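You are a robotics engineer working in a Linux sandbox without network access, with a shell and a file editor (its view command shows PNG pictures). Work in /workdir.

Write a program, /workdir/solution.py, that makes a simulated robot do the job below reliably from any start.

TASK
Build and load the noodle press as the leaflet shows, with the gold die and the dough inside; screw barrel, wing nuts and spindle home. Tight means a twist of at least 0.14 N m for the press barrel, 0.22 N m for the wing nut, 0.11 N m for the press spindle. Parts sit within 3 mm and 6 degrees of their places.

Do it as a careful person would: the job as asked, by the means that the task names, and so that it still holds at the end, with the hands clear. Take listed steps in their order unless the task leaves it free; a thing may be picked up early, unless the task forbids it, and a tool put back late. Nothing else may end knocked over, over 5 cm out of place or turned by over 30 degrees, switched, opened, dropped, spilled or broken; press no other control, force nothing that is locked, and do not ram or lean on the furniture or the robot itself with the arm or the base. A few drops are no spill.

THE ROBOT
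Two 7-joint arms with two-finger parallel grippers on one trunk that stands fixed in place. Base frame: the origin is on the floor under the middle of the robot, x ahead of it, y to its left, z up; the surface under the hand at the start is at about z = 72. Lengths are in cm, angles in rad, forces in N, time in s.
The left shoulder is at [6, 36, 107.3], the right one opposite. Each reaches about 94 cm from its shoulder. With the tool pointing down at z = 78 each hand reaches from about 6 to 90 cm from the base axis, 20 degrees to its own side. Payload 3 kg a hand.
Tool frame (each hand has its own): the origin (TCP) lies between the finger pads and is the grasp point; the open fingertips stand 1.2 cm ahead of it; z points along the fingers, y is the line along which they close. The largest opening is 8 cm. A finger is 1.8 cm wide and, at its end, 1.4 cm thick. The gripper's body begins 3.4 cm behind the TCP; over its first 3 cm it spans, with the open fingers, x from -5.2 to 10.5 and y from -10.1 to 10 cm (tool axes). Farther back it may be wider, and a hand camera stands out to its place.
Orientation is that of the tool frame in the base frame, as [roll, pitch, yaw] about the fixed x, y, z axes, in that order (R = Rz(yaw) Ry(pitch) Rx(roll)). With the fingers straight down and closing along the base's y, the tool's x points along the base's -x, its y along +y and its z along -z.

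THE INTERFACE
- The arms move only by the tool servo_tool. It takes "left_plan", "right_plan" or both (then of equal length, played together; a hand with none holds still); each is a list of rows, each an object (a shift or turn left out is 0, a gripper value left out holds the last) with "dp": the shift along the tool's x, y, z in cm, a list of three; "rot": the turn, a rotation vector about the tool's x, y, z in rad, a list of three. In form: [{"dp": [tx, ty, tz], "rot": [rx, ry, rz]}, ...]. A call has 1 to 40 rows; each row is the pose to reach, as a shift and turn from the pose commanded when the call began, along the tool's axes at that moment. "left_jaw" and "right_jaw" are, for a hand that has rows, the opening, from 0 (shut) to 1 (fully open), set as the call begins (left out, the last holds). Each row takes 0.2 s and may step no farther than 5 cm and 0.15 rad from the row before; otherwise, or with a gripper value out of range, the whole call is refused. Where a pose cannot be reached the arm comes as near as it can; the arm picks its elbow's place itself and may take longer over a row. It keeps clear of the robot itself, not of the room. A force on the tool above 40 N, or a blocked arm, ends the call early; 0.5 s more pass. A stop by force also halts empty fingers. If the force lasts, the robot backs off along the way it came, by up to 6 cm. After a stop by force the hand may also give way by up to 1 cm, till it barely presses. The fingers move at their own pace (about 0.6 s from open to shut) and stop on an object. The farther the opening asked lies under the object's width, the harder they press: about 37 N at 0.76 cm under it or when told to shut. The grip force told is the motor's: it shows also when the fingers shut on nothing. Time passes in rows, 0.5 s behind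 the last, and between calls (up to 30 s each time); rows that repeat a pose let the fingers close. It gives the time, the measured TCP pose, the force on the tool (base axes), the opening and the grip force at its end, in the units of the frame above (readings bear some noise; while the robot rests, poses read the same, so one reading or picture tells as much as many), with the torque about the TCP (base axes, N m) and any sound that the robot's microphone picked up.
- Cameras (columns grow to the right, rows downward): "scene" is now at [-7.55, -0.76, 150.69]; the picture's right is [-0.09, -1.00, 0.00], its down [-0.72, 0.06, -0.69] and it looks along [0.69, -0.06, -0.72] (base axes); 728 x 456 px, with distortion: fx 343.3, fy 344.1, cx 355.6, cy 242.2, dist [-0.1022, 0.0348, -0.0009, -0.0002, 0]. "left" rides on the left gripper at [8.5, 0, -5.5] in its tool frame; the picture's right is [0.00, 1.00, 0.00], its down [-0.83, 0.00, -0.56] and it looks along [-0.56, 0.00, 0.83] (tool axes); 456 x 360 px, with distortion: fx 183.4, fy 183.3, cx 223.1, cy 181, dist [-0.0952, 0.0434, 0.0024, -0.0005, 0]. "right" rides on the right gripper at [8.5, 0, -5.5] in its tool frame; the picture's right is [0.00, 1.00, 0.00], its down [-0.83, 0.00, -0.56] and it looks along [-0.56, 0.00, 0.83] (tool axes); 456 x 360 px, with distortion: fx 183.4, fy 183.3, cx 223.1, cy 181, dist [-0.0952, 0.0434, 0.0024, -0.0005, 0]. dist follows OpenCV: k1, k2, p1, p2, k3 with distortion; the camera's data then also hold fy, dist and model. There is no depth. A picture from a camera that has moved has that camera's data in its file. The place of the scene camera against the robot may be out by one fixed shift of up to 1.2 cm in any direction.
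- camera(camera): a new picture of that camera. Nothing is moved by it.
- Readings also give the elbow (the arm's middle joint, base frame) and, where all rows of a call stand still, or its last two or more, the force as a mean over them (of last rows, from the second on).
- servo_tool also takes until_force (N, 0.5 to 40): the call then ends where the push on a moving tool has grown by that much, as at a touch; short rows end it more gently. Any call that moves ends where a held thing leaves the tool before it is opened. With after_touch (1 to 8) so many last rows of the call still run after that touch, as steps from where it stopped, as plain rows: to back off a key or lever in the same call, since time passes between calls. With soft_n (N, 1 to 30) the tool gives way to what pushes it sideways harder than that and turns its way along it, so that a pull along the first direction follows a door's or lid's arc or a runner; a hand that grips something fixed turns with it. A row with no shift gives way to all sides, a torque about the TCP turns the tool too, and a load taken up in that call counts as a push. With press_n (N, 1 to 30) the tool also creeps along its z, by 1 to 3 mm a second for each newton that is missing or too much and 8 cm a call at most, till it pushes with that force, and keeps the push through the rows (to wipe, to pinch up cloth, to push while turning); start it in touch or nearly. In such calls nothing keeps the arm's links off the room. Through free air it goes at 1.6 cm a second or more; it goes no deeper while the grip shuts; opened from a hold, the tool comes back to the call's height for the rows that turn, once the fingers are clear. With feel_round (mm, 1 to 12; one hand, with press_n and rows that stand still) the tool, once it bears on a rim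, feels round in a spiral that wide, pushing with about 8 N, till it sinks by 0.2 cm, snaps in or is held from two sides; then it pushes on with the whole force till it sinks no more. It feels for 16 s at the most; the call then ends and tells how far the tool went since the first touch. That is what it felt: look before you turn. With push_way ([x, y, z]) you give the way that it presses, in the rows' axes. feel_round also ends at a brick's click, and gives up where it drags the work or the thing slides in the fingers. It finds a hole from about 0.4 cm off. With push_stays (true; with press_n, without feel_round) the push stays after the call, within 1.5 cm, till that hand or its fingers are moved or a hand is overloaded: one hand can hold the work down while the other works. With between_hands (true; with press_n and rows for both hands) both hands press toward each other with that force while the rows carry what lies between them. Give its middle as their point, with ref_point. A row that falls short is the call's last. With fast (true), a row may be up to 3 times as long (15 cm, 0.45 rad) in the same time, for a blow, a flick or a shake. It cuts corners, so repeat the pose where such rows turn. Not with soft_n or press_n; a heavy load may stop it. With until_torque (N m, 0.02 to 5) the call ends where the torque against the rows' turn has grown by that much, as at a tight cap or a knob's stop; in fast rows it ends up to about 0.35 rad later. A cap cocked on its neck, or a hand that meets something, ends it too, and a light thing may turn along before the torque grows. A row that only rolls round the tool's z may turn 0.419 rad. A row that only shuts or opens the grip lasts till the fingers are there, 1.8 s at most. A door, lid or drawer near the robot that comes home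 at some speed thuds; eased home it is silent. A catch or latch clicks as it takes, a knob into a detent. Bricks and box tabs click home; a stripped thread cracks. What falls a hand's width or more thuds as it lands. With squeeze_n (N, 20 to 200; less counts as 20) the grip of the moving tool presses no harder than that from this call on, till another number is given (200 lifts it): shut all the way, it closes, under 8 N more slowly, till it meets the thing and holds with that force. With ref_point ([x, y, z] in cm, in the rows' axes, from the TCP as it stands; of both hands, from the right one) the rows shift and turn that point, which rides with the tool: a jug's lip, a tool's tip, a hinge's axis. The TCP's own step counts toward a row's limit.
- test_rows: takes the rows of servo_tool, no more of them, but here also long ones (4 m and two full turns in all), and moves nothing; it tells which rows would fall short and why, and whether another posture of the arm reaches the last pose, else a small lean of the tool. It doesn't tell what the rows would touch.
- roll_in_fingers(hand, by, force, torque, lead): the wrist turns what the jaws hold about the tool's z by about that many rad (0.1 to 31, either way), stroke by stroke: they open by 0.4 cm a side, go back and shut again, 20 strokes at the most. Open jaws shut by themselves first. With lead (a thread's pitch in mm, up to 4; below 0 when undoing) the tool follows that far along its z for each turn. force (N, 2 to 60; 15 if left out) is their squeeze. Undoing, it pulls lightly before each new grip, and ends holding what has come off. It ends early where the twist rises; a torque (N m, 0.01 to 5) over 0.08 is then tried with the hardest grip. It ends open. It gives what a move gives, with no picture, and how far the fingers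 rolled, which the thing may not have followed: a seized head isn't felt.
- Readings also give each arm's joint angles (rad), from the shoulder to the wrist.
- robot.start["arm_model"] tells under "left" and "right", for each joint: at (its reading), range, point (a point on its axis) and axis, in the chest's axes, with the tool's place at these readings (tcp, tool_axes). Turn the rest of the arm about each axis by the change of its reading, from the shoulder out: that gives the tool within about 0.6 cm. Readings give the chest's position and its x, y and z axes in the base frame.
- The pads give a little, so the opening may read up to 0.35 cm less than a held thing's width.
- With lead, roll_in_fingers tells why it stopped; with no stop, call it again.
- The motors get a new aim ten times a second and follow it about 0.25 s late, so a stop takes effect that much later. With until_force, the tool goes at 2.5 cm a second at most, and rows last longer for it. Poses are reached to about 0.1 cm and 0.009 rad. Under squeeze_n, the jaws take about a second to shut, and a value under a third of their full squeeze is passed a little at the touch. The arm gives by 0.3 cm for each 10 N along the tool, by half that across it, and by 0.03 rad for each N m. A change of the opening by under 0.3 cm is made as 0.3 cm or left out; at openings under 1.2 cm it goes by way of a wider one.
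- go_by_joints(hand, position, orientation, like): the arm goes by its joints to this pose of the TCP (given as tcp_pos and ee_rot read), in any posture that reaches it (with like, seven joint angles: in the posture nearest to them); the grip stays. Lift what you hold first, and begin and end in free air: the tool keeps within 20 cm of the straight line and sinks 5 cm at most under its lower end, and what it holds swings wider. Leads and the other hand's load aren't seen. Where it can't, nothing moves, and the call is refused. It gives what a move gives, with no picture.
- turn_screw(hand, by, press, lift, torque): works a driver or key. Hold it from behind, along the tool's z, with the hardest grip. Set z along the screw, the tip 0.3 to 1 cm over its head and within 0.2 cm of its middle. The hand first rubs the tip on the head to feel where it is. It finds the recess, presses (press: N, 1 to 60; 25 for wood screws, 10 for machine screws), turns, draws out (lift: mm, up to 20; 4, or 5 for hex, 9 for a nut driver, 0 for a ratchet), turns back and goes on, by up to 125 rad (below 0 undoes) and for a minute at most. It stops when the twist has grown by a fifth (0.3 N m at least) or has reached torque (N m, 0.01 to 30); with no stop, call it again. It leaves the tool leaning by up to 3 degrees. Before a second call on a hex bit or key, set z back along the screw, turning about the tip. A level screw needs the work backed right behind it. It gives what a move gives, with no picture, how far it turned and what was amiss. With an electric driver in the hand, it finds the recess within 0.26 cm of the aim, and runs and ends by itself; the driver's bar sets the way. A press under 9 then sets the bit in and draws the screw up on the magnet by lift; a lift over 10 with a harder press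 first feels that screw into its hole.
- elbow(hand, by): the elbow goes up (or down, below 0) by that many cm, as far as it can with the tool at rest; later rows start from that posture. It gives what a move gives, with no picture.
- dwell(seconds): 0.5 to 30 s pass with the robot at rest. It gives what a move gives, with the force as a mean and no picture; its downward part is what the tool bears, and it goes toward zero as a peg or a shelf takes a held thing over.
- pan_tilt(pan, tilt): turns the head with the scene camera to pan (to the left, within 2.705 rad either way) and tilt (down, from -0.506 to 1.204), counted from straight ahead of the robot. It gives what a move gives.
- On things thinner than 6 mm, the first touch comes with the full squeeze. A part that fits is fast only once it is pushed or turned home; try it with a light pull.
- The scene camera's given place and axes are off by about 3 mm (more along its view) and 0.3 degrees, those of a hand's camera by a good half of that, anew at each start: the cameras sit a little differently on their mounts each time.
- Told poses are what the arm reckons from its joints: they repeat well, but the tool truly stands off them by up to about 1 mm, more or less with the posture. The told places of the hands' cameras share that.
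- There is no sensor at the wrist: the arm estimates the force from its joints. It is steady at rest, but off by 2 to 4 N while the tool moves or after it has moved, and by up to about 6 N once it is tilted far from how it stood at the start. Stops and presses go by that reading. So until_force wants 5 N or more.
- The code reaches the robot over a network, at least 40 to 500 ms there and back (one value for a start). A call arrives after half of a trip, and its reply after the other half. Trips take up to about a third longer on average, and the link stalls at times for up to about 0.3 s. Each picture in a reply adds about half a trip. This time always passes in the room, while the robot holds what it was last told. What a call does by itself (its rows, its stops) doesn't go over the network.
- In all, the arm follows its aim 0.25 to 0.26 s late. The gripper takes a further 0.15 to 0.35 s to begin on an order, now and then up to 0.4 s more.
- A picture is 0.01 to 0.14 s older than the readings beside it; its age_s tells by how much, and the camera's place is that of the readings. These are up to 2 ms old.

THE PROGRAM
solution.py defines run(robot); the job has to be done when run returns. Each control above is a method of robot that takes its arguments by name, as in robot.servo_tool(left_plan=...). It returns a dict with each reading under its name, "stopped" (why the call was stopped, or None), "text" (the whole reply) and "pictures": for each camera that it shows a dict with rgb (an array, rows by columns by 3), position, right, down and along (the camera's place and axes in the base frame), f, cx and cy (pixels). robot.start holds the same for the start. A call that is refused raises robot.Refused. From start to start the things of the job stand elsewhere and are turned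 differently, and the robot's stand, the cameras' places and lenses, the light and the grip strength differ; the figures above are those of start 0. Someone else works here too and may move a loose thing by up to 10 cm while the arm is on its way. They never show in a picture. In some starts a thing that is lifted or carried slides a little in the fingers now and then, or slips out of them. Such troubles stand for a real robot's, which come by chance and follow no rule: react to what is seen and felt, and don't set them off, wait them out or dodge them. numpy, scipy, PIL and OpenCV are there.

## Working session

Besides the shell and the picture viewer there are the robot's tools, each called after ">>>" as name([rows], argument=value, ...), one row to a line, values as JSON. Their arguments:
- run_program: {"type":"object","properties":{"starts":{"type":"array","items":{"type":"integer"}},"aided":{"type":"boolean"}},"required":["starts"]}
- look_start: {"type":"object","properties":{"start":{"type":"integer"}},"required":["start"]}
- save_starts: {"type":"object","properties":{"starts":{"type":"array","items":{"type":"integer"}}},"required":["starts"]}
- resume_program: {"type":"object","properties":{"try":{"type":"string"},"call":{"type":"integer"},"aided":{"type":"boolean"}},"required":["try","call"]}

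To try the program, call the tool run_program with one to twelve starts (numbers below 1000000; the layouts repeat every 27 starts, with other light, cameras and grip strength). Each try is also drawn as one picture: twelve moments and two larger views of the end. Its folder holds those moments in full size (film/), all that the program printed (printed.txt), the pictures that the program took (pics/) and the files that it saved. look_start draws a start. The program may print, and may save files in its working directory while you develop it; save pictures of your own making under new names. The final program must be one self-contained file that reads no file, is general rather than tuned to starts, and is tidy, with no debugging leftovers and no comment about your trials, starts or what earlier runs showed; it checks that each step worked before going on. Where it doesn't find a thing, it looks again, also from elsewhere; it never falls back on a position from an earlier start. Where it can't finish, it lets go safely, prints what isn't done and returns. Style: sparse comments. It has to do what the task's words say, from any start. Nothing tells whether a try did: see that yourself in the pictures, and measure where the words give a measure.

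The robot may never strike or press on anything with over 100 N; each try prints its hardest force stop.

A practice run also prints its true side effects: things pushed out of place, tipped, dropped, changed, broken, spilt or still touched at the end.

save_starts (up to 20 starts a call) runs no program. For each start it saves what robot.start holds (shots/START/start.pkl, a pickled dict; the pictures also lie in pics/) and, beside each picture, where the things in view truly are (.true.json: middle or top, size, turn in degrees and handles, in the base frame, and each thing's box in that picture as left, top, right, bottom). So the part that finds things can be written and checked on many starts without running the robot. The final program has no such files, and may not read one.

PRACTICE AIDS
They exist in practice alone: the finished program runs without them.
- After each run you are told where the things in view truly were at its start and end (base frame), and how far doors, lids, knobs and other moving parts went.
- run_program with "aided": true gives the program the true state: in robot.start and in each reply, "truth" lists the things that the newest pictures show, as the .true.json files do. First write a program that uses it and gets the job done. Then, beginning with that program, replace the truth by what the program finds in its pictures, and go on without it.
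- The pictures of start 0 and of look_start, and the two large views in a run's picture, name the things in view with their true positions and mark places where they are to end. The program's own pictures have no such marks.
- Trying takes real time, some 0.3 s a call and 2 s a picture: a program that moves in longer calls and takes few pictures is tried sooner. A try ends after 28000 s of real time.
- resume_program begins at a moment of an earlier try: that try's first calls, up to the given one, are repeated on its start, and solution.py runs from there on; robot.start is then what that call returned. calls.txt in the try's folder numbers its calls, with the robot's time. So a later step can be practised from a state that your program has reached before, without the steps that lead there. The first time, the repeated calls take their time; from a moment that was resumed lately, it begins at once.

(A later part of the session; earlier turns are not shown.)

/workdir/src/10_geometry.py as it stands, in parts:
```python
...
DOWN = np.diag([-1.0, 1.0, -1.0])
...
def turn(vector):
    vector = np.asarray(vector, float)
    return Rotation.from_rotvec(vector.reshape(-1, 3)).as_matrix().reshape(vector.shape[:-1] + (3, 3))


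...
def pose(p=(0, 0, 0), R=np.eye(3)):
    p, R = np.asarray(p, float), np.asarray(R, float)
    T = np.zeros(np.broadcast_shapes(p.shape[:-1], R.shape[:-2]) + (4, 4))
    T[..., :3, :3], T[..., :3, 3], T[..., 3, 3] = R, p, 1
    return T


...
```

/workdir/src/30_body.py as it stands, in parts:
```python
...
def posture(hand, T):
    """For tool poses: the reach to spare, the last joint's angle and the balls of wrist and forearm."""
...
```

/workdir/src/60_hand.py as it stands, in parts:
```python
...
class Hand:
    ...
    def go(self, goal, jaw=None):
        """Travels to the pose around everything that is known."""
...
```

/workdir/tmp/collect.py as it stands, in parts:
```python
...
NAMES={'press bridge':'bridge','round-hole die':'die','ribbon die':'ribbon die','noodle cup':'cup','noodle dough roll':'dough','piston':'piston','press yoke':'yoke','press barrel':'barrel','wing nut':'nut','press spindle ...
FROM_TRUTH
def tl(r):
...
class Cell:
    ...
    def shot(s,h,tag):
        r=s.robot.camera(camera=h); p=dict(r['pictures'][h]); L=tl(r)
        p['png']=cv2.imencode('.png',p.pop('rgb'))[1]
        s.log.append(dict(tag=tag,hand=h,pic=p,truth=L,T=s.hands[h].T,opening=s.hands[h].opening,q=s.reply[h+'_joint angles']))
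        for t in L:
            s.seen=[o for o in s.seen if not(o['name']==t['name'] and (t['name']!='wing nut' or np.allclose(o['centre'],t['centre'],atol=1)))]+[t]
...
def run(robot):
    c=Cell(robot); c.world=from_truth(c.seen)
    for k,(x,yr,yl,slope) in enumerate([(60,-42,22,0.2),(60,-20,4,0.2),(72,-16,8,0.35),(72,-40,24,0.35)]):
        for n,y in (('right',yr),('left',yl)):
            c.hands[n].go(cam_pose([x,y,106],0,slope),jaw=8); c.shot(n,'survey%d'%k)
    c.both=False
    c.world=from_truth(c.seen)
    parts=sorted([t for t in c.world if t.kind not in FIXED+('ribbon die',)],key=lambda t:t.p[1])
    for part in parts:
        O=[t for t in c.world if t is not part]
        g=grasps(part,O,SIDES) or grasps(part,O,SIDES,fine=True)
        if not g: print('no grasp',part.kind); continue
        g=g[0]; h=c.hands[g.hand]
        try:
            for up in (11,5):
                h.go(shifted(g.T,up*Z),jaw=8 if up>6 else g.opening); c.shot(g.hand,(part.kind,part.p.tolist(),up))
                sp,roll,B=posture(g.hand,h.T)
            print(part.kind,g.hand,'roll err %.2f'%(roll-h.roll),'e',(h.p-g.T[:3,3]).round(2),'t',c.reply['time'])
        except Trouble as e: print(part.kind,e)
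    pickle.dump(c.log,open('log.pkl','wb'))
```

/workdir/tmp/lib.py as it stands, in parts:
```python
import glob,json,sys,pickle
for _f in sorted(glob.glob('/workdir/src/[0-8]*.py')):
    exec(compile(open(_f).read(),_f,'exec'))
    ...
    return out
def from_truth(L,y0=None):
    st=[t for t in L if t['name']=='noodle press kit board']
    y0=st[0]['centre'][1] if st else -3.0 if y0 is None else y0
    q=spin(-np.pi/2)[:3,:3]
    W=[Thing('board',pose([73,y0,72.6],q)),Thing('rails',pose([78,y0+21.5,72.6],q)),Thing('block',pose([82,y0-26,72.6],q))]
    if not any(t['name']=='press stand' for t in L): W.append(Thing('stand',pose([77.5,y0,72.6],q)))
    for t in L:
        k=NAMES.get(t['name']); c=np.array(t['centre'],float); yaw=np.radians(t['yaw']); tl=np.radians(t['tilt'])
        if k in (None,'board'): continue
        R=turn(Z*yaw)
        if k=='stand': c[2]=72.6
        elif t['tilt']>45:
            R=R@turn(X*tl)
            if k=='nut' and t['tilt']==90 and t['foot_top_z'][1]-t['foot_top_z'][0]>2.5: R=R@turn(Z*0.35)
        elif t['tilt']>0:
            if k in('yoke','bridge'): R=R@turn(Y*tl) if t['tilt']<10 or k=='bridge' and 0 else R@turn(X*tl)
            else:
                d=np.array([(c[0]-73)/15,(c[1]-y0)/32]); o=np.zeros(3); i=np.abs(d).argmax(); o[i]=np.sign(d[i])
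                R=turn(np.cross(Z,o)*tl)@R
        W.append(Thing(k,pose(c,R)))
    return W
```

```bash
cd /workdir; cat src/10_geometry.py src/20_shapes.py src/30_body.py
```

```text
"""Builds and loads the noodle press. Lengths in cm, angles in rad, poses as 4 x 4 matrices in the base frame."""
import itertools
from collections import namedtuple

import cv2
import numpy as np
from scipy.spatial.transform import Rotation

X, Y, Z = np.eye(3)
DOWN = np.diag([-1.0, 1.0, -1.0])
TABLE = 72.0


class Trouble(Exception):
    """A step did not work this time."""


# ---------------------------------------------------------------- geometry

def turn(vector):
    vector = np.asarray(vector, float)
    return Rotation.from_rotvec(vector.reshape(-1, 3)).as_matrix().reshape(vector.shape[:-1] + (3, 3))


def rotvec(R):
    return Rotation.from_matrix(R[..., :3, :3]).as_rotvec()


def pose(p=(0, 0, 0), R=np.eye(3)):
    p, R = np.asarray(p, float), np.asarray(R, float)
    T = np.zeros(np.broadcast_shapes(p.shape[:-1], R.shape[:-2]) + (4, 4))
    T[..., :3, :3], T[..., :3, 3], T[..., 3, 3] = R, p, 1
    return T


def inv(T):
    return np.linalg.inv(T)


def carry(T, points):
    return points @ np.swapaxes(T[..., :3, :3], -1, -2) + T[..., None, :3, 3]


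def shifted(T, by):
    return pose(T[..., :3, 3] + by, T[..., :3, :3])


def spin(angle):
    return pose(R=turn(np.multiply.outer(angle, Z)))


def dot(a, b):
    return np.sum(a * b, -1)


def norm(v):
    return np.linalg.norm(v, axis=-1)


def unit(v):
    return v / np.maximum(norm(v), 1e-9)[..., None]


def across(v, axis):
    return v - dot(v, axis)[..., None] * axis


def level(angle):
    return np.stack([np.cos(angle), np.sin(angle), np.zeros_like(angle, float)], -1)


def wrap(angle, period=2 * np.pi):
    return (angle + period / 2) % period - period / 2


def swing(a, b):
    """Rotation vector of the shortest turn from direction a to direction b."""
    axis = np.cross(a, b)
    axis = np.where(norm(axis)[..., None] > 1e-6, axis, np.cross(a, [0.6, 0.8, 0]))
    return unit(axis) * np.arccos(np.clip(dot(a, b), -1, 1))[..., None]


def heading(T):
    return np.arctan2(T[..., 1, 0], T[..., 0, 0])


def tool(p, yaw, lean=(0, 0, 0)):
    return pose(p, turn(lean) @ turn(np.multiply.outer(yaw, Z)) @ DOWN)


# ---------------------------------------------------------------- shapes of the kit

class Solid:
    """A convex prism along its frame's z; a round one may taper."""

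    def __init__(self, outline, z0, z1, frame=pose(), taper=1.0, is_round=False):
        outline = np.asarray(outline, float)
        low = np.c_[outline * taper, np.full(len(outline), z0)]
        high = np.c_[outline, np.full(len(outline), z1)]
        sides = unit(np.cross(np.roll(high, -1, 0) - high, high - low))
        edges = []
        for i in range(len(outline)):
            j = (i + 1) % len(outline)
            edges += [(high[i], high[j], sides[i], Z, True), (low[i], low[j], sides[i], -Z, True),
                      (low[j], high[j], sides[i], sides[j], not is_round)]
        self.edges = [(*carry(frame, np.array(e[:2])), frame[:3, :3] @ e[2], frame[:3, :3] @ e[3], e[4]) for e in edges]
        self.normals = np.vstack([sides, Z, -Z]) @ frame[:3, :3].T
        self.offsets = dot(self.normals, carry(frame, np.vstack([high, high[0], low[0]])))
        self.corners = carry(frame, np.vstack([low, high]))
        lo, hi = high.min(0) - [0, 0, z1 - z0], high.max(0)
        self.to_local, self.half, self.is_round = inv(frame @ pose((lo + hi) / 2)), (hi - lo) / 2, is_round

    def distance(self, points):
        q = np.abs(carry(self.to_local, points))
        q = np.c_[np.hypot(q[:, 0], q[:, 1]), q[:, 2]] - self.half[1:] if self.is_round else q - self.half
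        return norm(np.maximum(q, 0)) + np.minimum(q.max(1), 0)

    def hides(self, points, eye):
        gap = points @ self.normals.T - self.offsets + 0.03
        rate = (eye - points) @ self.normals.T
        t = -gap / np.where(np.abs(rate) < 1e-9, 1e-9, rate)
        return np.where(rate < -1e-9, t, 0).max(1).clip(0) < np.where(rate < -1e-9, 1, t).min(1)


def ring(r, n=24):
    return r * level(np.arange(n) * 2 * np.pi / n)[:, :2]


def disc(r, z0, z1, x=0.0, y=0.0, r0=None):
    return Solid(ring(r * 1.005), z0, z1, pose([x, y, 0]), (r0 or r) / r, True)


def slab(sx, sy, z0, z1, x=0.0, y=0.0):
    return Solid(np.array([[1, 1], [-1, 1], [-1, -1], [1, -1]]) * [sx / 2, sy / 2], z0, z1, pose([x, y, 0]))


def mouth(r, z, x=0.0, y=0.0, facing=1):
    """The edge of a hole in a flat face."""
    points = np.c_[ring(r * 1.015, 12) + [x, y], np.full(12, z)]
    return [(a, b, facing * Z, facing * Z, True) for a, b in zip(points, np.roll(points, -1, 0))]


class Shape:
    def __init__(self, solids, mouths=(), spacing=0.4):
        self.solids = solids
        rows = []
        for a, b, n1, n2, sharp in sum([s.edges for s in solids] + list(mouths), []):
            count = max(1, round(norm(b - a) / spacing))
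            for k in range(count):
                rows.append([*(a + (b - a) * (k + 0.5) / count), *unit(b - a), *n1, *n2, sharp, norm(b - a) / count])
        rows = np.array(rows)
        self.points, self.tangents, self.faces1, self.faces2 = (rows[:, i:i + 3] for i in (0, 3, 6, 9))
        self.sharp, self.lengths = rows[:, 12] > 0, rows[:, 13]
        self.corners = np.vstack([s.corners for s in solids])
        self.radius = norm(self.corners).max()
        chosen, gap = [], np.full(len(rows), 9.0)
        while gap.max() > 1.0:
            chosen.append(self.points[gap.argmax()])
            gap = np.minimum(gap, norm(self.points - chosen[-1]))
        self.hull = np.array(chosen)


def wing(side):
    outline = np.array([(0.7, 0.25), (1.05, 0.3), (1.9, 1.1), (1.9, 2.1), (1.2, 2.1), (0.7, 1.1)]) - [0, 1.05]
    return Solid(outline, -0.2, 0.2, spin(np.pi * (side < 0)) @ pose(R=turn(X * np.pi / 2)))


def holes(r, z, xs):
    return [mouth(r, facing * z if facing > 0 else -z, x, facing=facing) for x in xs for facing in (1, -1)]


POST = 7.0
SHAPES = {
    'board': Shape([slab(64, 30, -0.6, 0)], spacing=2),
    'rails': Shape([slab(0.9, 16, 0, 1.2, x) for x in (-4.5, 4.5)], spacing=1),
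    'block': Shape([slab(5, 5, 0, 2.8)], [mouth(0.68, 2.8)]),
    'stand': Shape([slab(20, 11, 0, 1.2)] + [disc(r, z0, z1, x) for x in (-POST, POST) for r, z0, z1 in
                                            ((0.95, 1.2, 6.6), (0.65, 6.6, 15.6), (0.4, 15.6, 18.3))],
                   [mouth(2.4, 1.2)], spacing=0.6),
    'cup': Shape([disc(2.8, -1.8, 1.8, r0=2.2)], [mouth(2.55, 1.8)]),
    'bridge': Shape([slab(17.6, 5.8, -0.8, 0.2), disc(2.15, 0.2, 0.8)],
                    [mouth(1.85, 0.8), mouth(1.35, -0.8, facing=-1)]
                    + [mouth(0.73, z, x, facing=f) for x in (-POST, POST) for z, f in ((0.2, 1), (-0.8, -1))], spacing=0.6),
    'die': Shape([disc(1.8, -0.5, 0.5)]),
    'ribbon die': Shape([disc(1.8, -0.5, 0.5)]),
    'barrel': Shape([disc(2.65, -2.9, -1.9), disc(2.0, -1.9, 2.9)], [mouth(1.7, 2.9), mouth(2.2, -2.9, facing=-1)]),
    'dough': Shape([disc(1.4, -1.6, 1.6)]),
    'piston': Shape([disc(1.6, -1.5, -0.5), disc(0.84, -0.5, 1.5)]),
    'yoke': Shape([slab(17.6, 3, -0.6, 0.6)], holes(0.5, 0.6, (-POST, POST)) + holes(0.55, 0.6, [0]), spacing=0.6),
    'nut': Shape([disc(0.85, -1.05, 0.05), wing(1), wing(-1)],
                 [mouth(0.43, 0.05), mouth(0.43, -1.05, facing=-1)], spacing=0.3),
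    'spindle': Shape([disc(2.05, 1.55, 3.15), disc(0.5, -3.15, 1.55)]),
}


class Thing:
    def __init__(self, kind, T):
        self.kind, self.shape, self.T = kind, SHAPES[kind], T

    @property
    def p(self):
        return self.T[:3, 3]

    @property
    def up(self):
        """The vertical in the thing's own axes."""
        return self.T[2, :3]


def clearance(balls, things):
    """The least gap between each set of balls (x, y, z, r) and the things."""
    flat = balls.reshape(-1, 4)
    gaps = np.full(len(flat), 3.0)
    for thing in things:
        corners = carry(thing.T, thing.shape.corners)
        near = np.flatnonzero(flat[:, 2] - flat[:, 3] < corners[:, 2].max() + 3)
        outside = np.maximum(corners.min(0) - flat[near, :3], flat[near, :3] - corners.max(0)).max(1)
        near = near[outside < flat[near, 3] + 3]
        if len(near):
            local = carry(inv(thing.T), flat[near, :3])
            for solid in thing.shape.solids:
                gaps[near] = np.minimum(gaps[near], solid.distance(local) - flat[near, 3])
    return gaps.reshape(balls.shape[:-1]).min(-1)


# ---------------------------------------------------------------- the arm's reach and bulk

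SIDES = {'right': 1, 'left': -1}
UPPER_ARM, FOREARM, WRIST_OFFSET, WRIST_BACK = 32.66, 39.28, 8.8, 20.7
ROLL_RANGE = (-3.45, 1.9)
TIP = 1.25
PALM = np.array([(0, y, z, r) for y in np.linspace(-8.3, 8.3, 9) for z, r in ((-5.3, 2.0), (-8.0, 2.3))]
                + [(x, y, -4.3, 0.9) for x in (-1, 1) for y in (-9.2, 9.2)]
                + [(-3.7, 0, -6, 2), (9.4, 0, -6.2, 1.9), (3.5, 0, -8.8, 1), (5.3, 0, -8, 1), (7.1, 0, -7.2, 1)]
                + [(0, 0, z, 4.6) for z in (-13, -16.5, -20.5, -25)] + [(0, y, -12.7, 2.6) for y in (-6.5, 6.5)])
FINGER = np.array([(x, y, z, 0.45) for x in (-0.45, 0.45) for y in (0.45, 0.95) for z in (0.8, 0.0)]
                  + [(0, 1.1, -1.2, 0.95), (0, 1.6, -2.5, 1.05)])
TIPS = np.array([(x, y, TIP, 0) for x in (-0.9, 0.9) for y in (0, 1.4)])


def paired(balls, opening):
    """Both fingers' balls at each opening."""
    one = balls + np.multiply.outer(np.asarray(opening) / 2, [0, 1, 0, 0])[..., None, :]
    return np.concatenate([one, one * [1, -1, 1, 1]], -2)


def placed(T, balls):
    centres = carry(T, balls[..., :3])
    return np.concatenate([centres, np.broadcast_to(balls[..., 3:], centres.shape[:-1] + (1,))], -1)


def posture(hand, T):
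    """For tool poses: the reach to spare, the last joint's angle and the balls of wrist and forearm."""
    side = SIDES[hand]
    shoulder = np.array([6, -36 * side, 107.3])
    x, z = T[..., :3, 0], T[..., :3, 2]
    joint = T[..., :3, 3] - WRIST_BACK * z
    back = unit(across(shoulder - joint, z))
    for settled in (False, True):
        wrist = joint + WRIST_OFFSET * back
        span, line = norm(wrist - shoulder), unit(wrist - shoulder)
        bend = np.arccos(np.clip((span ** 2 + FOREARM ** 2 - UPPER_ARM ** 2) / (2 * span * FOREARM), -1, 1)) + 0.21
        forearm = np.cos(bend)[..., None] * line - np.sin(bend)[..., None] * unit(across(Z, line))
        if not settled:
            back = -unit(across(forearm + line, z))
    in_plane = np.hypot(dot(line, back), dot(line, z))
    pitch = np.arctan2(-dot(line, back), dot(line, z)) - np.arccos(np.clip(np.cos(bend) / in_plane, -1, 1))
    roll = wrap(side * np.arctan2(dot(np.cross(back, x), z), dot(back, x)) + 0.785) - 0.785
    spare = np.minimum.reduce([UPPER_ARM + FOREARM - 0.15 - span, 10 * (pitch + 0.45),
                               10 * (roll - ROLL_RANGE[0]), 10 * (ROLL_RANGE[1] - roll)])
    inner = side * np.cross(z, back)
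    links = [(wrist - b * back + i * inner - f * forearm, r) for b, i, f, r in (
        (4.4, 0, 0, 5.0), (0, 0, 0, 5.4), (0, 4, 0, 5.6), (0, 8, 0, 5.2), (0, 8.5, 6, 3.6), (0, 8.5, 11, 3.4),
        (0, 6, 17, 4.4), (0, 0, 23, 6.2), (0, 0, 31, 6.2))]
    balls = np.stack([np.concatenate([c, np.full(c.shape[:-1] + (1,), r)], -1) for c, r in links], -2)
    return spare, roll, balls
```

```bash
cd /workdir; cat src/60_hand.py; d=$(ls -d runs/030* | head -1); ls $d; cat $d/calls.txt | cut -c1-300
```

```text
# ---------------------------------------------------------------- moving one hand

def bearing(hand, T, roll):
    """A tool pose as place, lean and yaw, with the yaw counted so that the last joint stays in its range."""
    lean = swing(-Z, T[:3, 2])
    expected = np.arctan2(T[1, 3] + 36 * SIDES[hand], T[0, 3] - 6) - SIDES[hand] * roll
    yaw = expected + wrap(heading(turn(-lean) @ T[:3, :3] @ DOWN) - expected)
    return np.r_[T[:3, 3], lean, yaw]


def leg(a, b, step, angle=0.135):
    d = b - a
    if norm(d[:6]) < 1e-9:
        angle *= 2.9
    count = int(np.ceil(max(norm(d[:3]) / step, (norm(d[3:]) + 0.15 * min(norm(d[3:6]), abs(d[6]))) / angle) - 1e-9))
    rows = a + np.outer(np.arange(1, count + 1) / max(count, 1), d)
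    return tool(rows[:, :3], rows[:, 6], rows[:, 3:6]) if count else np.zeros((0, 4, 4))


def routes(a, b):
    """Ways from a to b: up, across and down, the lowest first, and then the same drawn back toward the robot."""
    low = max(a[2], b[2])
    for drawn_back in (False, True):
        for height in [low] + [h for h in (80, 84, 88, 92, 95, 98, 101, 105) if h > low + 1]:
            start, end = np.r_[a[:2], height, a[3:]], np.r_[b[:2], height, b[3:]]
            between = [np.r_[min(60, a[0], b[0]), (a[1] + b[1]) / 2, height, 0, 0, 0, (a[6] + b[6]) / 2]] * drawn_back
            in_passing = norm(end[:3] - start[:3]) / 4.6 * 0.11 + 0.15
            extra = (b[6] - a[6]) - np.clip(b[6] - a[6], -in_passing, in_passing)
            if abs(extra) > 0.3 and not drawn_back:
                yield [a, start, start + np.eye(7)[6] * extra, end, b]
                yield [a, start, end - np.eye(7)[6] * extra, end, b]
            yield [a, start, *between, end, b]


class Hand:
    def __init__(self, cell, name):
        self.cell, self.name = cell, name
        self.load = None
        self.parked = False

    def reading(self, key):
        return self.cell.reply[f'{self.name}_{key}']

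    @property
    def T(self):
        return pose(self.reading('tcp_pos'), Rotation.from_euler('xyz', self.reading('ee_rot')).as_matrix())

    @property
    def p(self):
        return self.T[:3, 3]

    @property
    def opening(self):
        return self.reading('opening')

    @property
    def roll(self):
        return self.reading('joint angles')[6]

    def send(self, shifts, turns, jaw=None, **options):
        """Plays rows given in the tool's axes. Returns why the call stopped, if it did."""
        options[f'{self.name}_plan'] = [{'dp': list(map(float, d)), 'rot': list(map(float, w))} for d, w in zip(shifts, turns)]
        if jaw is not None:
            options[f'{self.name}_jaw'] = float(np.clip(jaw / 8, 0, 1))
        self.parked = False
        self.cell.reply = self.cell.robot.servo_tool(**options)
        return self.cell.reply['stopped']

    def play(self, poses, jaw=None, **options):
        """Goes through poses of the base frame."""
        while len(poses):
            rows = inv(self.T) @ poses[:40]
            turns = rotvec(rows)
            count = next((i for i in range(1, len(rows)) if norm(turns[i]) > 2.95), len(rows))
            stopped = self.send(rows[:count, :3, 3], turns[:count], jaw, **options)
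            if stopped:
                return stopped
            poses, jaw = poses[count:], None
            if len(poses):
                poses = np.concatenate([self.between(poses[0], 4.6)[:-1], poses])
        return None

    def between(self, goal, step, angle=0.135):
        start = self.T
        d, w = goal[:3, 3] - start[:3, 3], rotvec(goal @ inv(start))
        rolls_only = norm(d) < 0.3 and norm(across(w, start[:3, 2])) < 0.02 and norm(w) > 0.3
        count = int(np.ceil(max(norm(d) / step, norm(w) / (0.145 if rolls_only else angle), 1)))
        share = np.arange(1, count + 1)[:, None] / count
        return pose(start[:3, 3] + share * d, turn(share * w) @ start[:3, :3])

    def line(self, goal, step=3.0, jaw=None, **options):
        return self.play(self.between(goal, step), jaw, **options)

    def settle(self, goal, within=0.05):
        """Goes to a near pose and takes out what the joints' friction leaves."""
        for _ in range(4):
            if norm((self.p - goal[:3, 3])[:2]) < within and abs(self.p[2] - goal[2, 3]) < 0.15 \
                    and norm(rotvec(goal @ inv(self.T))) < within / 10:
                break
            self.line(goal, 1.5)

    def touch_down(self, goal, force=6.0, step=0.3):
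        """Sinks toward the pose; true if something was met on the way."""
        return 'force' in (self.line(goal, step, until_force=force) or '')

    def set_jaw(self, opening, rows=3, **options):
        self.send(np.zeros((rows, 3)), np.zeros((rows, 3)), opening, **options)

    def gaps(self, poses, world):
        spare, balls = bulk(self.name, poses)
        extra = paired(FINGER, self.opening)
        if self.load:
            hull = carry(self.load.T, self.load.shape.hull)
            extra = np.vstack([extra, np.c_[hull, np.full(len(hull), 0.3)]])
        gap = room(balls, world)
        return spare, gap, np.minimum(gap, room(placed(poses, extra), world))

    def route(self, goal, world):
        a, b = bearing(self.name, self.T, self.roll), bearing(self.name, goal, posture(self.name, goal)[1])
        ends = self.gaps(np.array([self.T, goal]), world)
        best, best_margin = None, -np.inf
        for way in routes(a, b):
            parts = [leg(p, q, 1.4, 0.09) for p, q in zip(way, way[1:])]
            poses = np.concatenate([goal[None], *parts])
            spare, bulk_gap, gap = self.gaps(poses, world)
            crossing = slice(1 + len(parts[0]), len(poses) - len(parts[-1]))
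            short_hop = norm(a[:3] - b[:3]) < 8 and norm((a - b)[:2]) < 2 and norm((a - b)[3:]) < 0.2
            wanted = min(1.3, ends[2].min() - 0.3) if short_hop else 1.3
            margin = min(gap[crossing].min(initial=9) - wanted, bulk_gap.min() - min(0.5, ends[1].min() - 0.3),
                         (spare.min() - min(0, ends[0].min())) / 2 + 0.5)
            if margin > best_margin:
                best, best_margin = way, margin
            if margin >= 0:
                break
        if best_margin < -1.0:
            raise Trouble('no free way for the hand')
        steps = [2.5] + [4.6] * (len(best) - 3) + [3.0]
        return np.concatenate([*(leg(p, q, s) for p, q, s in zip(best, best[1:], steps)), goal[None]][:-1] or [goal[None]])

    def go(self, goal, jaw=None):
        """Travels to the pose around everything that is known."""
        self.cell.make_way(self)
        for _ in range(3):
            stopped = self.play(self.route(goal, self.cell.obstacles()), jaw)
            if self.load and self.opening < self.load.width - 0.6:
                self.load = None
                raise Trouble('it slipped out of the fingers')
            if stopped and 'left the tool' not in stopped:
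                raise Trouble(f'the arm was stopped: {stopped}')
            if norm(self.p - goal[:3, 3]) < 1 and norm(rotvec(goal @ inv(self.T))) < 0.06:
                return
        raise Trouble('the arm did not get there')

    def park(self):
        side = SIDES[self.name]
        yaw = np.clip(side * bearing(self.name, self.T, self.roll)[6], -2.0, 2.9) * side
        self.play(self.route(tool([38, -47 * side, 101], yaw), self.cell.obstacles()))
        self.parked = True


calls.txt
film
film.png
pics
printed.txt
solution.py
1 2.4 s servo_tool
2 2.6 s camera
3 4.2 s servo_tool
4 4.4 s camera
5 6.3 s servo_tool
6 6.5 s camera
7 8.4 s servo_tool
8 8.6 s camera
9 10.6 s servo_tool
10 11.7 s servo_tool
11 12.9 s servo_tool
```

```bash
cd /workdir; cat src/40_planning.py; cat > tmp/t.py <<'E'
exec(open('/workdir/tmp/lib.py').read())
def cam_pose(eye,yaw,slope):
    R=turn(Z*yaw)@turn(Y*(0.594-slope))@DOWN
    return pose(np.array(eye)-R@[8.5,0,-5.5],R)
for e,sl in [((60,-42,106),.2),((60,-20,106),.2),((72,-16,106),.35),((72,-40,106),.35),((66,-16,104),.5),((66,-16,104),.4)]:
    T=cam_pose(e,0,sl); print(e,sl,T[:3,3].round(1),T[:3,2].round(2),posture('right',T)[:2])
E
python3 tmp/t.py
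```

```text
# ---------------------------------------------------------------- choosing grasps and resting places

FIXED = ('board', 'rails', 'block', 'stand')
ROUND = ('cup', 'die', 'barrel', 'dough', 'piston', 'spindle')
BARS = ('bridge', 'yoke')
SEAT_HEIGHT = {'cup': 2.8, 'bridge': 7.4, 'die': 8.1, 'barrel': 10.5, 'dough': 10.2, 'piston': 13.3, 'yoke': 16.2,
               'nut': 17.85, 'spindle': 18.5}

# axis: the part's axis along which the fingers close (None: across a round part); rise: the TCP above the anchor
Hold = namedtuple('Hold', 'axis anchor rise width opening use cost pinch', defaults=('', 0, False))
STANDING_HOLDS = {
    'cup': [Hold(None, (0, 0, 0), 1.0, 5.5, 7.4, 'seat')],
    'bridge': [Hold(Y, (x, 0, 0), 0.6, 5.8, 7.6, '', abs(x)) for x in (0, -2.5, 2.5, -4.5, 4.5)]
    + [Hold(Y, (0, y, 0), 0.65, 1.75, 2.5, 'seat', 0, True) for y in (-2.03, 2.03)],
    'die': [Hold(None, (0, 0, 0), 1.05, 3.6, 5.2, 'seat')],
    'barrel': [Hold(None, (0, 0, 0), 2.3, 4.0, 6.0, 'seat'), Hold(None, (0, 0, 0), 2.8, 5.3, 7.0, '', 9)],
    'dough': [Hold(None, (0, 0, 0), 1.0, 2.75, 4.6, 'seat')],
    'piston': [Hold(None, (0, 0, 0), 1.5, 1.68, 3.6, 'seat'), Hold(None, (0, 0, 0), 0.0, 3.2, 4.8, '', 4)],
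    'yoke': [Hold(Y, (x, 0, 0), 0.8, 3.0, 4.6, 'seat' if abs(x) < 3 else '', abs(x)) for x in (0, -2.5, 2.5, -5, 5, -7, 7)],
    'nut': [Hold(X, (0, 0, 0), 0.85, 3.8, 5.2, 'seat')],
    'spindle': [Hold(None, (0, 0, 2.35), 0.45, 4.2, 6.2, 'seat')],
}
LYING_HOLDS = {
    'cup': [Hold(None, (0, 0, 0.6), 0.2, 5.3, 7.4, 'tip up')],
    'bridge': [Hold(Z, (x, 0, -0.3), 2.0, 1.0, 3.0) for x in (-3.5, 3.5)],
    'die': [Hold(None, (0, 0, 0.3), 0.2, 3.6, 5.2, 'tip up')],
    'barrel': [Hold(None, (0, 0, 1.2), 0.2, 4.0, 6.2, 'tip up')],
    'dough': [Hold(None, (0, 0, 0.4), 0.1, 2.75, 4.6, 'tip up')],
    'piston': [Hold(None, (0, 0, 1.0), 0.1, 1.68, 3.8, 'tip up'), Hold(None, (0, 0, -0.7), 0.2, 3.2, 4.8, '', 2)],
    'yoke': [Hold(Z, (0, 0, 0), 1.0, 1.2, 3.2)],
    'nut': [Hold(Z, (0, 0, -0.25), 0.0, 1.56, 4.0), Hold(X, (0, 0, 0.75), 0.0, 3.7, 5.2, 'tip up', 3)],
    'spindle': [Hold(None, (0, 0, 2.45), 0.1, 4.2, 6.2, 'tip up', 1), Hold(None, (0, 0, 0.3), 0.4, 1.0, 3.4),
                Hold(Z, (0, 0, 2.35), 1.95, 1.6, 3.8, '', 6)],
}
Grasp = namedtuple('Grasp', 'hand T hold opening in_hand cost')
Move = namedtuple('Move', 'grasp place cost')


def standing(part):
    return abs(part.up[2]) > 0.7


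def floor_height(points, world):
    """The height of the table, board or stand base under each point."""
    height = np.full(points.shape[:-1], TABLE)
    for thing in world:
        if thing.kind in ('board', 'stand'):
            plate = thing.shape.solids[0]
            local = carry(plate.to_local @ inv(thing.T), points)
            top = carry(thing.T, plate.corners)[:, 2].max()
            height = np.where((np.abs(local[..., :2]) < plate.half[:2] + 0.1).all(-1), np.maximum(height, top), height)
    return height


def tip_room(T, openings, world):
    tips = np.concatenate([placed(T, paired(TIPS, o))[..., :3] for o in openings], -2)
    return (tips[..., 2] - floor_height(tips, world)).min(-1)


def bulk(hand, T):
    spare, _, arm = posture(hand, T)
    return spare, np.concatenate([placed(T, PALM), arm], -2)


def room(balls, world):
    """Clearance from the things, the table and the leaflet behind the board."""
    to_table = (balls[..., 2] - balls[..., 3]).min(-1) - TABLE
    to_leaflet = 97 - (balls[..., 0] + balls[..., 3]).max(-1)
    return np.minimum.reduce([clearance(balls, world), to_table, to_leaflet])


def strain(hand, T, opening, world):
    """How awkward each tool pose is; infinite where it is out of reach or touches something."""
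    cost = np.full(len(T), np.inf)
    spare, balls = bulk(hand, T)
    ok = np.flatnonzero(spare > 0)
    if len(ok):
        gap = room(balls[ok], world)
        fingers = placed(T[ok], paired(FINGER, np.broadcast_to(opening, len(T))[ok]))
        play = clearance(fingers, [t for t in world if t.kind != 'board'])
        cost[ok] = np.where((gap < 0.3) | (play < 0.05), np.inf,
                            5 * (1.5 - gap).clip(0) + 25 * (0.8 - gap).clip(0) + 12 * (0.6 - play).clip(0)
                            + 2 * (2 - spare[ok]).clip(0))
    return cost


def grasp_poses(part, hold, pitches, turn_step, twists=(0,), backs=(0,)):
    """Tool poses for one hold, with the twist of the fingers against the part, the pitch and the shortfall."""
    axis = part.T[:3, 2]
    upward = axis * np.sign(axis[2]) if standing(part) else Z
    if hold.axis is None and standing(part):
        closings, twists = unit(across(level(np.arange(0, 2 * np.pi - 0.01, turn_step)), upward)), (0,)
    else:
        along = np.cross(Z, axis) if hold.axis is None else part.T[:3, :3] @ hold.axis
        closings = np.outer([1, -1], unit(across(along, upward)))
    index, twist, pitch, back = (a.ravel() for a in np.meshgrid(range(len(closings)), twists, pitches, backs))
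    y = np.einsum('nij,nj->ni', turn(np.outer(twist, Z)), closings[index])
    z = np.einsum('nij,nj->ni', turn(y * pitch[:, None]), -unit(across(Z, y)))
    p = carry(part.T, np.array([hold.anchor], float)) + hold.rise * upward - back[:, None] * unit(across(z, Z))
    return pose(p, np.stack([np.cross(y, z), y, z], -1)), twist, pitch, back


def grasps(part, world, hands, use=None, fine=False, most=40):
    """The workable grasps of a part, best first. With use, only those for seating it or for tipping it up."""
    found = []
    for hold in (STANDING_HOLDS if standing(part) else LYING_HOLDS)[part.kind]:
        if hold.use != use and (use or hold.pinch):
            continue
        pitches = np.radians([0] if use == 'seat' else [-51, -47, -43, 43, 47, 51] if use else
                             np.arange(-50, 51, 2.5 if fine else 12.5))
        twists = np.radians(np.arange(-45, 46, 3)) if fine and part.kind in ('nut', 'spindle', 'yoke') else (0,)
        T, twist, pitch, back = grasp_poses(part, hold, pitches, np.radians(3 if fine else 15), twists,
                                            (0, 0.5) if fine else (0,))
        opening = np.minimum(hold.opening + 1.5 * np.abs(twist), 8)
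        lift = (0.08 - tip_room(T, (opening, hold.width), world)).clip(0)
        T[:, 2, 3] += lift
        anchor = carry(part.T, np.array([hold.anchor], float))[0]
        lowest_tip = placed(T, paired(TIPS, hold.width))[..., 2].min(-1)
        too_high = (lowest_tip - anchor[2] - max(0, hold.rise - 1.1) + 0.3).clip(0)
        base = hold.cost + 4 * np.abs(pitch) * (not use) + 14 * np.abs(twist) + 8 * back + 3 * lift + 15 * too_high
        keep = np.flatnonzero((too_high < 0.55) & ((use != 'tip up') | (T[:, :3, 2] @ part.T[:3, 2] < 0)))
        for hand in hands:
            cost = base[keep] + strain(hand, T[keep], opening[keep], world)
            order = np.argsort(cost)[:min(most, np.isfinite(cost).sum())]
            if not len(order):
                continue
            way = shifted(T[keep[order], None], np.outer([0, 1.2, 2.5, 5], Z))
            wide = np.repeat(opening[keep[order], None], 4, 1)
            free = np.isfinite(strain(hand, way.reshape(-1, 4, 4), wide.ravel(), world)).reshape(-1, 4)
            free &= clearance(placed(way, PALM), [part]) > 0.1
            free &= hold.pinch | (clearance(placed(way, paired(FINGER, wide)), [part]) > -0.1)
            for i in order[free.all(1)]:
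                k = keep[i]
                gripped = pose(anchor) @ spin(twist[k]) @ pose(-anchor) @ part.T
                found.append(Grasp(hand, T[k], hold, opening[k], inv(T[k]) @ gripped, cost[i]))
    return sorted(found, key=lambda g: g.cost)


def any_grasps(part, world):
    found = grasps(part, world, SIDES)
    if not found or found[0].cost > 12:
        found = sorted(found + grasps(part, world, SIDES, fine=True), key=lambda g: g.cost)
    return found


def seats(kind, stand, stud=0.0):
    """The poses in which a part sits right on the stand."""
    turns = np.array([0, np.pi]) if kind in BARS else np.arange(48) * np.pi / 24
    return stand.T @ pose([stud, 0, SEAT_HEIGHT[kind]]) @ spin(turns)


def finished_press(stand):
    return [Thing(kind, seats(kind, stand)[0]) for kind in ('cup', 'bridge', 'barrel', 'yoke')]


def seat_strain(hand, in_hand, width, targets, world):
    """How awkward it is to bring the held part down to each target, as far as the fingers go."""
    T = targets @ inv(in_hand)
    things = [t for t in world if t.kind not in ('cup', 'die', 'barrel', 'dough', 'piston') or norm(t.p - targets[0, :3, 3]) > 8]
    rise = np.clip(95 - T[0, 2, 3], 1, 9)
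    return np.max([strain(hand, shifted(T, h * Z), width + 0.8, things) for h in (0.7, rise / 2, rise)], 0)


def seating_hands(kind, targets, world):
    """The hands that can best seat this kind of part."""
    sample = Thing(kind, targets[0])
    costs = dict.fromkeys(SIDES, np.inf)
    for hold, hand in itertools.product([h for h in STANDING_HOLDS[kind] if h.use == 'seat'], SIDES):
        for T in grasp_poses(sample, hold, [0], np.pi)[0]:
            costs[hand] = min(costs[hand], seat_strain(hand, inv(T) @ sample.T, hold.width, targets, world).min())
    return [hand for hand in SIDES if costs[hand] < min(costs.values()) + 3]


def resting_poses(part, world, upright):
    """Where the part could be put down, and a cost for each pose."""
    headings = spin(np.arange(24) * np.pi / 12)
    R = part.T[:3, :3]
    if upright:
        R = turn(swing(R[:, 2], Z)) @ R
        headings = headings @ spin(-heading(R))
    if part.kind == 'spindle' and upright:
        block = next(t for t in world if t.kind == 'block')
        return shifted(headings @ pose(R=R), block.p + 4.0 * Z), np.zeros(24)
    board = next(t for t in world if t.kind == 'board')
    others = [t for t in world if t is not board]
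    grid = np.array([(x, y, 0) for x in np.arange(-29, 29.1, 1.45) for y in np.arange(-12.5, 7, 1.3)])
    spots = carry(board.T, grid) - (part.shape.corners @ R.T)[:, 2].min() * Z
    spots = spots[clearance(np.c_[spots, np.full(len(spots), 2.0)][:, None], others) > 0]
    poses = shifted(headings @ pose(R=R), spots[:, None])
    hull = part.shape.hull[::2]
    outline = carry(poses[:, :1] if part.kind in ROUND and upright else poses, hull[(hull @ R.T)[:, 2] < 1.5])
    edge = (board.shape.solids[0].half[:2] - np.abs(carry(inv(board.T), outline))[..., :2]).min((-1, -2))
    gap = clearance(np.concatenate([outline, np.full(outline.shape[:-1] + (1,), 0.4)], -1), others)
    overhang = 3.5 if part.kind in BARS else -0.8
    cost = np.where((gap < 0.4) | (edge < -overhang), np.inf, 3 * (2.4 - gap).clip(0) + 2 * (1.5 - edge).clip(0))
    cost = np.broadcast_to(cost + 0.08 * norm(spots - part.p)[:, None], poses.shape[:2])
    return poses[np.isfinite(cost)], cost[np.isfinite(cost)]


def following_grasps(kind, T, use, world):
    """The grasps for this use on a part resting at T, in the part's frame, with their openings."""
    sample, found = Thing(kind, T), []
    for hold in (STANDING_HOLDS if standing(sample) else LYING_HOLDS)[kind]:
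        if hold.use == use and hold.anchor[0] == 0:
            G = grasp_poses(sample, hold, np.radians([-47, 47] if use == 'tip up' else [0]), np.pi / 2)[0]
            G[:, 2, 3] += (0.08 - tip_room(G, (hold.width,), [t for t in world if t.kind == 'board'])).clip(0)
            found += [(inv(T) @ g, hold.opening) for g in G if use == 'seat' or g[:3, 2] @ T[:3, 2] < 0 < g[2, 0]]
    return found


def place_strain(grasp, poses, world, slants):
    """Tool poses that put the held part down, if need be slanted toward how it was taken, and how awkward each is."""
    cost, best = np.full(len(poses), np.inf), poses.copy()
    level_poses, centre = poses @ inv(grasp.in_hand), poses[:, :3, 3]
    lean = swing(level_poses[:, :3, 2], -Z)
    for slant in slants:
        T = pose(centre + 0.7 * slant * Z, turn(unit(lean) * slant)) @ pose(-centre) @ level_poses
        drop = (0.03 - tip_room(T, (grasp.opening, grasp.hold.width), world)).clip(0)
        T[:, 2, 3] += drop
        here = strain(grasp.hand, T, grasp.opening, world) + 16 * slant + np.where(drop > 0.7, np.inf, 10 * drop)
        best[here < cost], cost = T[here < cost], np.minimum(cost, here)
        if np.min(cost) < 2:
            break
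    return best, cost + 3 * norm(lean)


def plan_move(part, world, options, upright, follow=None, future=()):
    """The best way to put the part down elsewhere. follow: the hands and the use of the grasp that is to come next."""
    later = [*world, *future]
    poses, base = resting_poses(part, later, upright) if options else ([], None)
    if not len(poses):
        return None
    nexts = list(itertools.product(follow[0], following_grasps(part.kind, poses[0], follow[1], world))) if follow else []
    if nexts:
        near = np.any([posture(hand, poses @ G)[0] > 0.5 for hand, (G, _) in nexts], 0)
        poses, base = poses[near], base[near]
    slants = (0, 0.13, 0.26) if upright and part.kind != 'spindle' else (0,)
    best, tried, after = None, [], np.full(len(poses), np.nan if nexts else 0.0)
    for grasp in options:
        if not len(poses) or len(tried) >= 10 or best and (grasp.cost > best.cost - 4 or len(tried) >= 4):
            break
        if any(g.hand == grasp.hand and g.hold is grasp.hold and g.T[2, :3] @ grasp.T[2, :3] > 0.995
               and (part.kind in ROUND and standing(part) or g.T[:3, 1] @ grasp.T[:3, 1] > 0.9) for g in tried):
            continue
        tried.append(grasp)
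        spare, roll, _ = posture(grasp.hand, poses @ inv(grasp.in_hand))
        cost = grasp.cost + base + 0.8 * np.abs(roll - posture(grasp.hand, grasp.T)[1])
        order = np.flatnonzero(spare > -1)[np.argsort(cost[spare > -1])][:1500]
        for batch in np.split(order, range(150, len(order), 300)):
            if not len(batch) or best and cost[batch[0]] > best.cost - 4:
                break
            new = batch[np.isnan(after[batch])]
            if len(new):
                after[new] = np.min([strain(hand, poses[new] @ G, opening, later) for hand, (G, opening) in nexts], 0)
            batch = batch[np.isfinite(after[batch])]
            if len(batch):
                T, total = place_strain(grasp, poses[batch], world, slants)
                total += cost[batch] + after[batch]
                if total.min() < (best.cost if best else np.inf):
                    best = Move(grasp, T[total.argmin()], total.min())
    return best


def plan_step(part, world, hands, targets, future=()):
    """The next thing to do with a part: a grasp to seat it (no place), or a move that brings that nearer."""
    if part.up[2] > 0.997 and targets is not None:
        for grasp in grasps(part, world, hands, 'seat')[:12]:
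            if grasp.cost < 22 and np.isfinite(seat_strain(grasp.hand, grasp.in_hand, grasp.hold.width, targets, world)).any():
                return Move(grasp, None, grasp.cost)
    if part.up[2] < -0.7 or part.kind in BARS and not standing(part):
        return None
    if standing(part):
        upright, use = True, 'seat'
    else:
        move = plan_move(part, world, grasps(part, world, SIDES, 'tip up'), True, (hands, 'seat'), future)
        if move and move.cost < 30:
            return move
        upright, use = False, 'tip up'
    options = any_grasps(part, world)
    return (plan_move(part, world, options, upright, (hands, use), future)
            or plan_move(part, world, options, upright, (list(SIDES), use), future))


def stand_strain(stand):
    """How hard it is for the right hand to work over the stand's middle, and for either hand over its studs."""
    def spare(hand, x, z):
        return posture(hand, tool(carry(stand.T, np.array([[x, 0, z]]))[0], 0.0))[0]

    studs = min(max(spare(hand, x, 21) for hand in SIDES) for x in (-POST, POST))
    return 25 * max(0, 1.0 - spare('right', 0, 23.5)) + 25 * max(0, 0.45 - studs)


def plan_shift(stand, home, world, part=None):
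    """Plans to lift the stand by one post and slide it, so that it is in reach and the part can be grasped."""
    others = [t for t in world if t is not stand]
    options = grasps(part, [t for t in others if t is not part], SIDES, fine=True, most=700) if part else []
    balls = np.array([bulk(g.hand, g.T)[1] for g in options[:1500]])
    base = np.array([g.cost for g in options[:1500]])
    rim = stand.shape.hull[stand.shape.hull[:, 2] < 1.3]
    loose = [t for t in others if t.kind != 'board']

    def rim_gap(T):
        return clearance(placed(T, np.c_[rim, np.zeros(len(rim))])[None], loose)[0]

    def worth(T):
        moved = Thing('stand', T)
        cost = stand_strain(moved) + np.clip(6 * (norm(T[:3, 3] - home) - 4.6), 0, 6 if part else 30)
        if part:
            gap = clearance(balls, [moved]) if len(balls) else np.zeros(0)
            cost += np.min(base + 5 * (1.5 - gap).clip(0) + 25 * (0.9 - gap).clip(0) + 30 * (gap < 0.4), initial=99)
        return cost

    best, least = None, worth(stand.T) - 3
    for end in (-1, 1):
        post, pivot = carry(stand.T, np.array([[end * POST, 0, 15.2], [-end * 10, 0, 15.2]]))
        T = tool(post, np.arange(24) * np.pi / 12)
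        grips = [(strain(hand, T, 3.2, others) + np.abs(posture(hand, T)[1] + 0.8) * 0.3, hand) for hand in SIDES]
        costs, hand = min(grips, key=lambda g: g[0].min())
        for dx, dy in itertools.product((0, -2, -4, -6), np.arange(-9, 9.1, 1.0)) if np.isfinite(costs.min()) else ():
            step = np.array([dx, dy, 0.0])
            motion = pose(post + step, turn(swing(unit(post - pivot), unit(post + step - pivot)))) @ pose(-post)
            grip = T[costs.argmin()]
            if rim_gap(motion @ stand.T) < min(0.5, rim_gap(stand.T) - 0.1) or posture(hand, motion @ grip)[0] < 0.3:
                continue
            cost = worth(motion @ stand.T) + 0.4 * abs(dy) + 1.2 * abs(dx)
            if cost < least:
                best, least = Move(Grasp(hand, grip, None, 3.2, inv(grip) @ stand.T, 0), motion @ grip, cost), cost
    return best


(60, -42, 106) 0.2 [ 65.7 -42.   97.7] [-0.38  0.   -0.92] (np.float64(10.609656351049274), np.float64(-0.08731301343298303))
(60, -20, 106) 0.2 [ 65.7 -20.   97.7] [-0.38  0.   -0.92] (np.float64(9.089395078307163), np.float64(0.23034323718960625))
(72, -16, 106) 0.35 [ 78.9 -16.   98.6] [-0.24  0.   -0.97] (np.float64(-1.3480377968088533), np.float64(0.2607293267063434))
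(72, -40, 106) 0.35 [ 78.9 -40.   98.6] [-0.24  0.   -0.97] (np.float64(1.0040785694757517), np.float64(-0.052261493044765905))
(66, -16, 104) 0.5 [ 73.9 -16.   97.7] [-0.09  0.   -1.  ] (np.float64(6.774188209690294), np.float64(0.2758577411183919))
(66, -16, 104) 0.4 [ 73.3 -16.   97. ] [-0.19  0.   -0.98] (np.float64(5.389826512387913), np.float64(0.2704750660788432))
```

```bash
cd /workdir; sed -i 's/\[(60,-42,22,0.2),(60,-20,4,0.2),(72,-16,8,0.35),(72,-40,24,0.35)\]/[(59,-42,20,0.33),(59,-19,3,0.33),(68,-17,8,0.42),(69,-40,22,0.42)]/; s/cam_pose(\[x,y,106\]/cam_pose([x,y,105]/' tmp/collect.py
cat > tmp/mkcollect.sh <<'E'
cd /workdir
python3 - <<'P'
import glob,re
s=''.join(open(f).read() for f in sorted(glob.glob('src/[0-8]*.py')))
lib=open('tmp/lib.py').read()
ft=lib[lib.index('def from_truth'):]
open('solution.py','w').write(s+open('tmp/collect.py').read().replace('FROM_TRUTH',ft))
P
E
bash tmp/mkcollect.sh; cat > tmp/t.py <<'E'
exec(open('/workdir/tmp/lib.py').read())
def cam_pose(eye,yaw,slope):
    R=turn(Z*yaw)@turn(Y*(0.594-slope))@DOWN
    return pose(np.array(eye)-R@[8.5,0,-5.5],R)
for x,yr,yl,sl in [(59,-42,20,0.33),(59,-19,3,0.33),(68,-17,8,0.42),(69,-40,22,0.42)]:
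  for h,y in(('right',yr),('left',yl)):
    T=cam_pose((x,y,105),0,sl); print(h,T[:3,3].round(1),posture(h,T)[:2])
E
python3 tmp/t.py
```

```text
right [ 65.8 -42.   97.5] (np.float64(13.496718927138325), np.float64(-0.08922599054460345))
left [65.8 20.  97.5] (np.float64(11.899354993000195), np.float64(0.23469433465187006))
right [ 65.8 -19.   97.5] (np.float64(11.66281380169579), np.float64(0.24887046647387134))
left [65.8  3.  97.5] (np.float64(6.150536065161674), np.float64(0.463460861886687))
right [ 75.4 -17.   98.1] (np.float64(3.838028831732757), np.float64(0.2533854314249525))
left [75.4  8.  98.1] (np.float64(1.1491180269541559), np.float64(0.3680951652293897))
right [ 76.4 -40.   98.1] (np.float64(5.121602988789533), np.float64(-0.05356945488063081))
left [76.4 22.  98.1] (np.float64(3.9473618430296256), np.float64(0.1860444615057154))
```

```bash
cd /workdir; python3 - <<'E'
s=open('tmp/collect.py').read()
a=s.index('    for k,(x,yr'); b=s.index('    c.both=False')
s=s[:a]+"""    c.both=False
    for k,(n,x,y,slope) in enumerate([('left',59,20,.33),('left',69,22,.42),('left',67,7,.42),('left',59,2,.33),('right',59,-19,.33),('right',68,-17,.42),('right',69,-40,.42),('right',59,-42,.33)]):
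        c.hands[n].go(cam_pose([x,y,105],0,slope),jaw=8); c.shot(n,'survey%d'%k)
"""+s[b:]
s=s.replace("print(part.kind,g.hand,'roll err %.2f'%(roll-h.roll),'e',(h.p-g.T[:3,3]).round(2),'t',c.reply['time'])","pass")
open('tmp/collect.py','w').write(s)
E
bash tmp/mkcollect.sh
```

```text
(no output)
```

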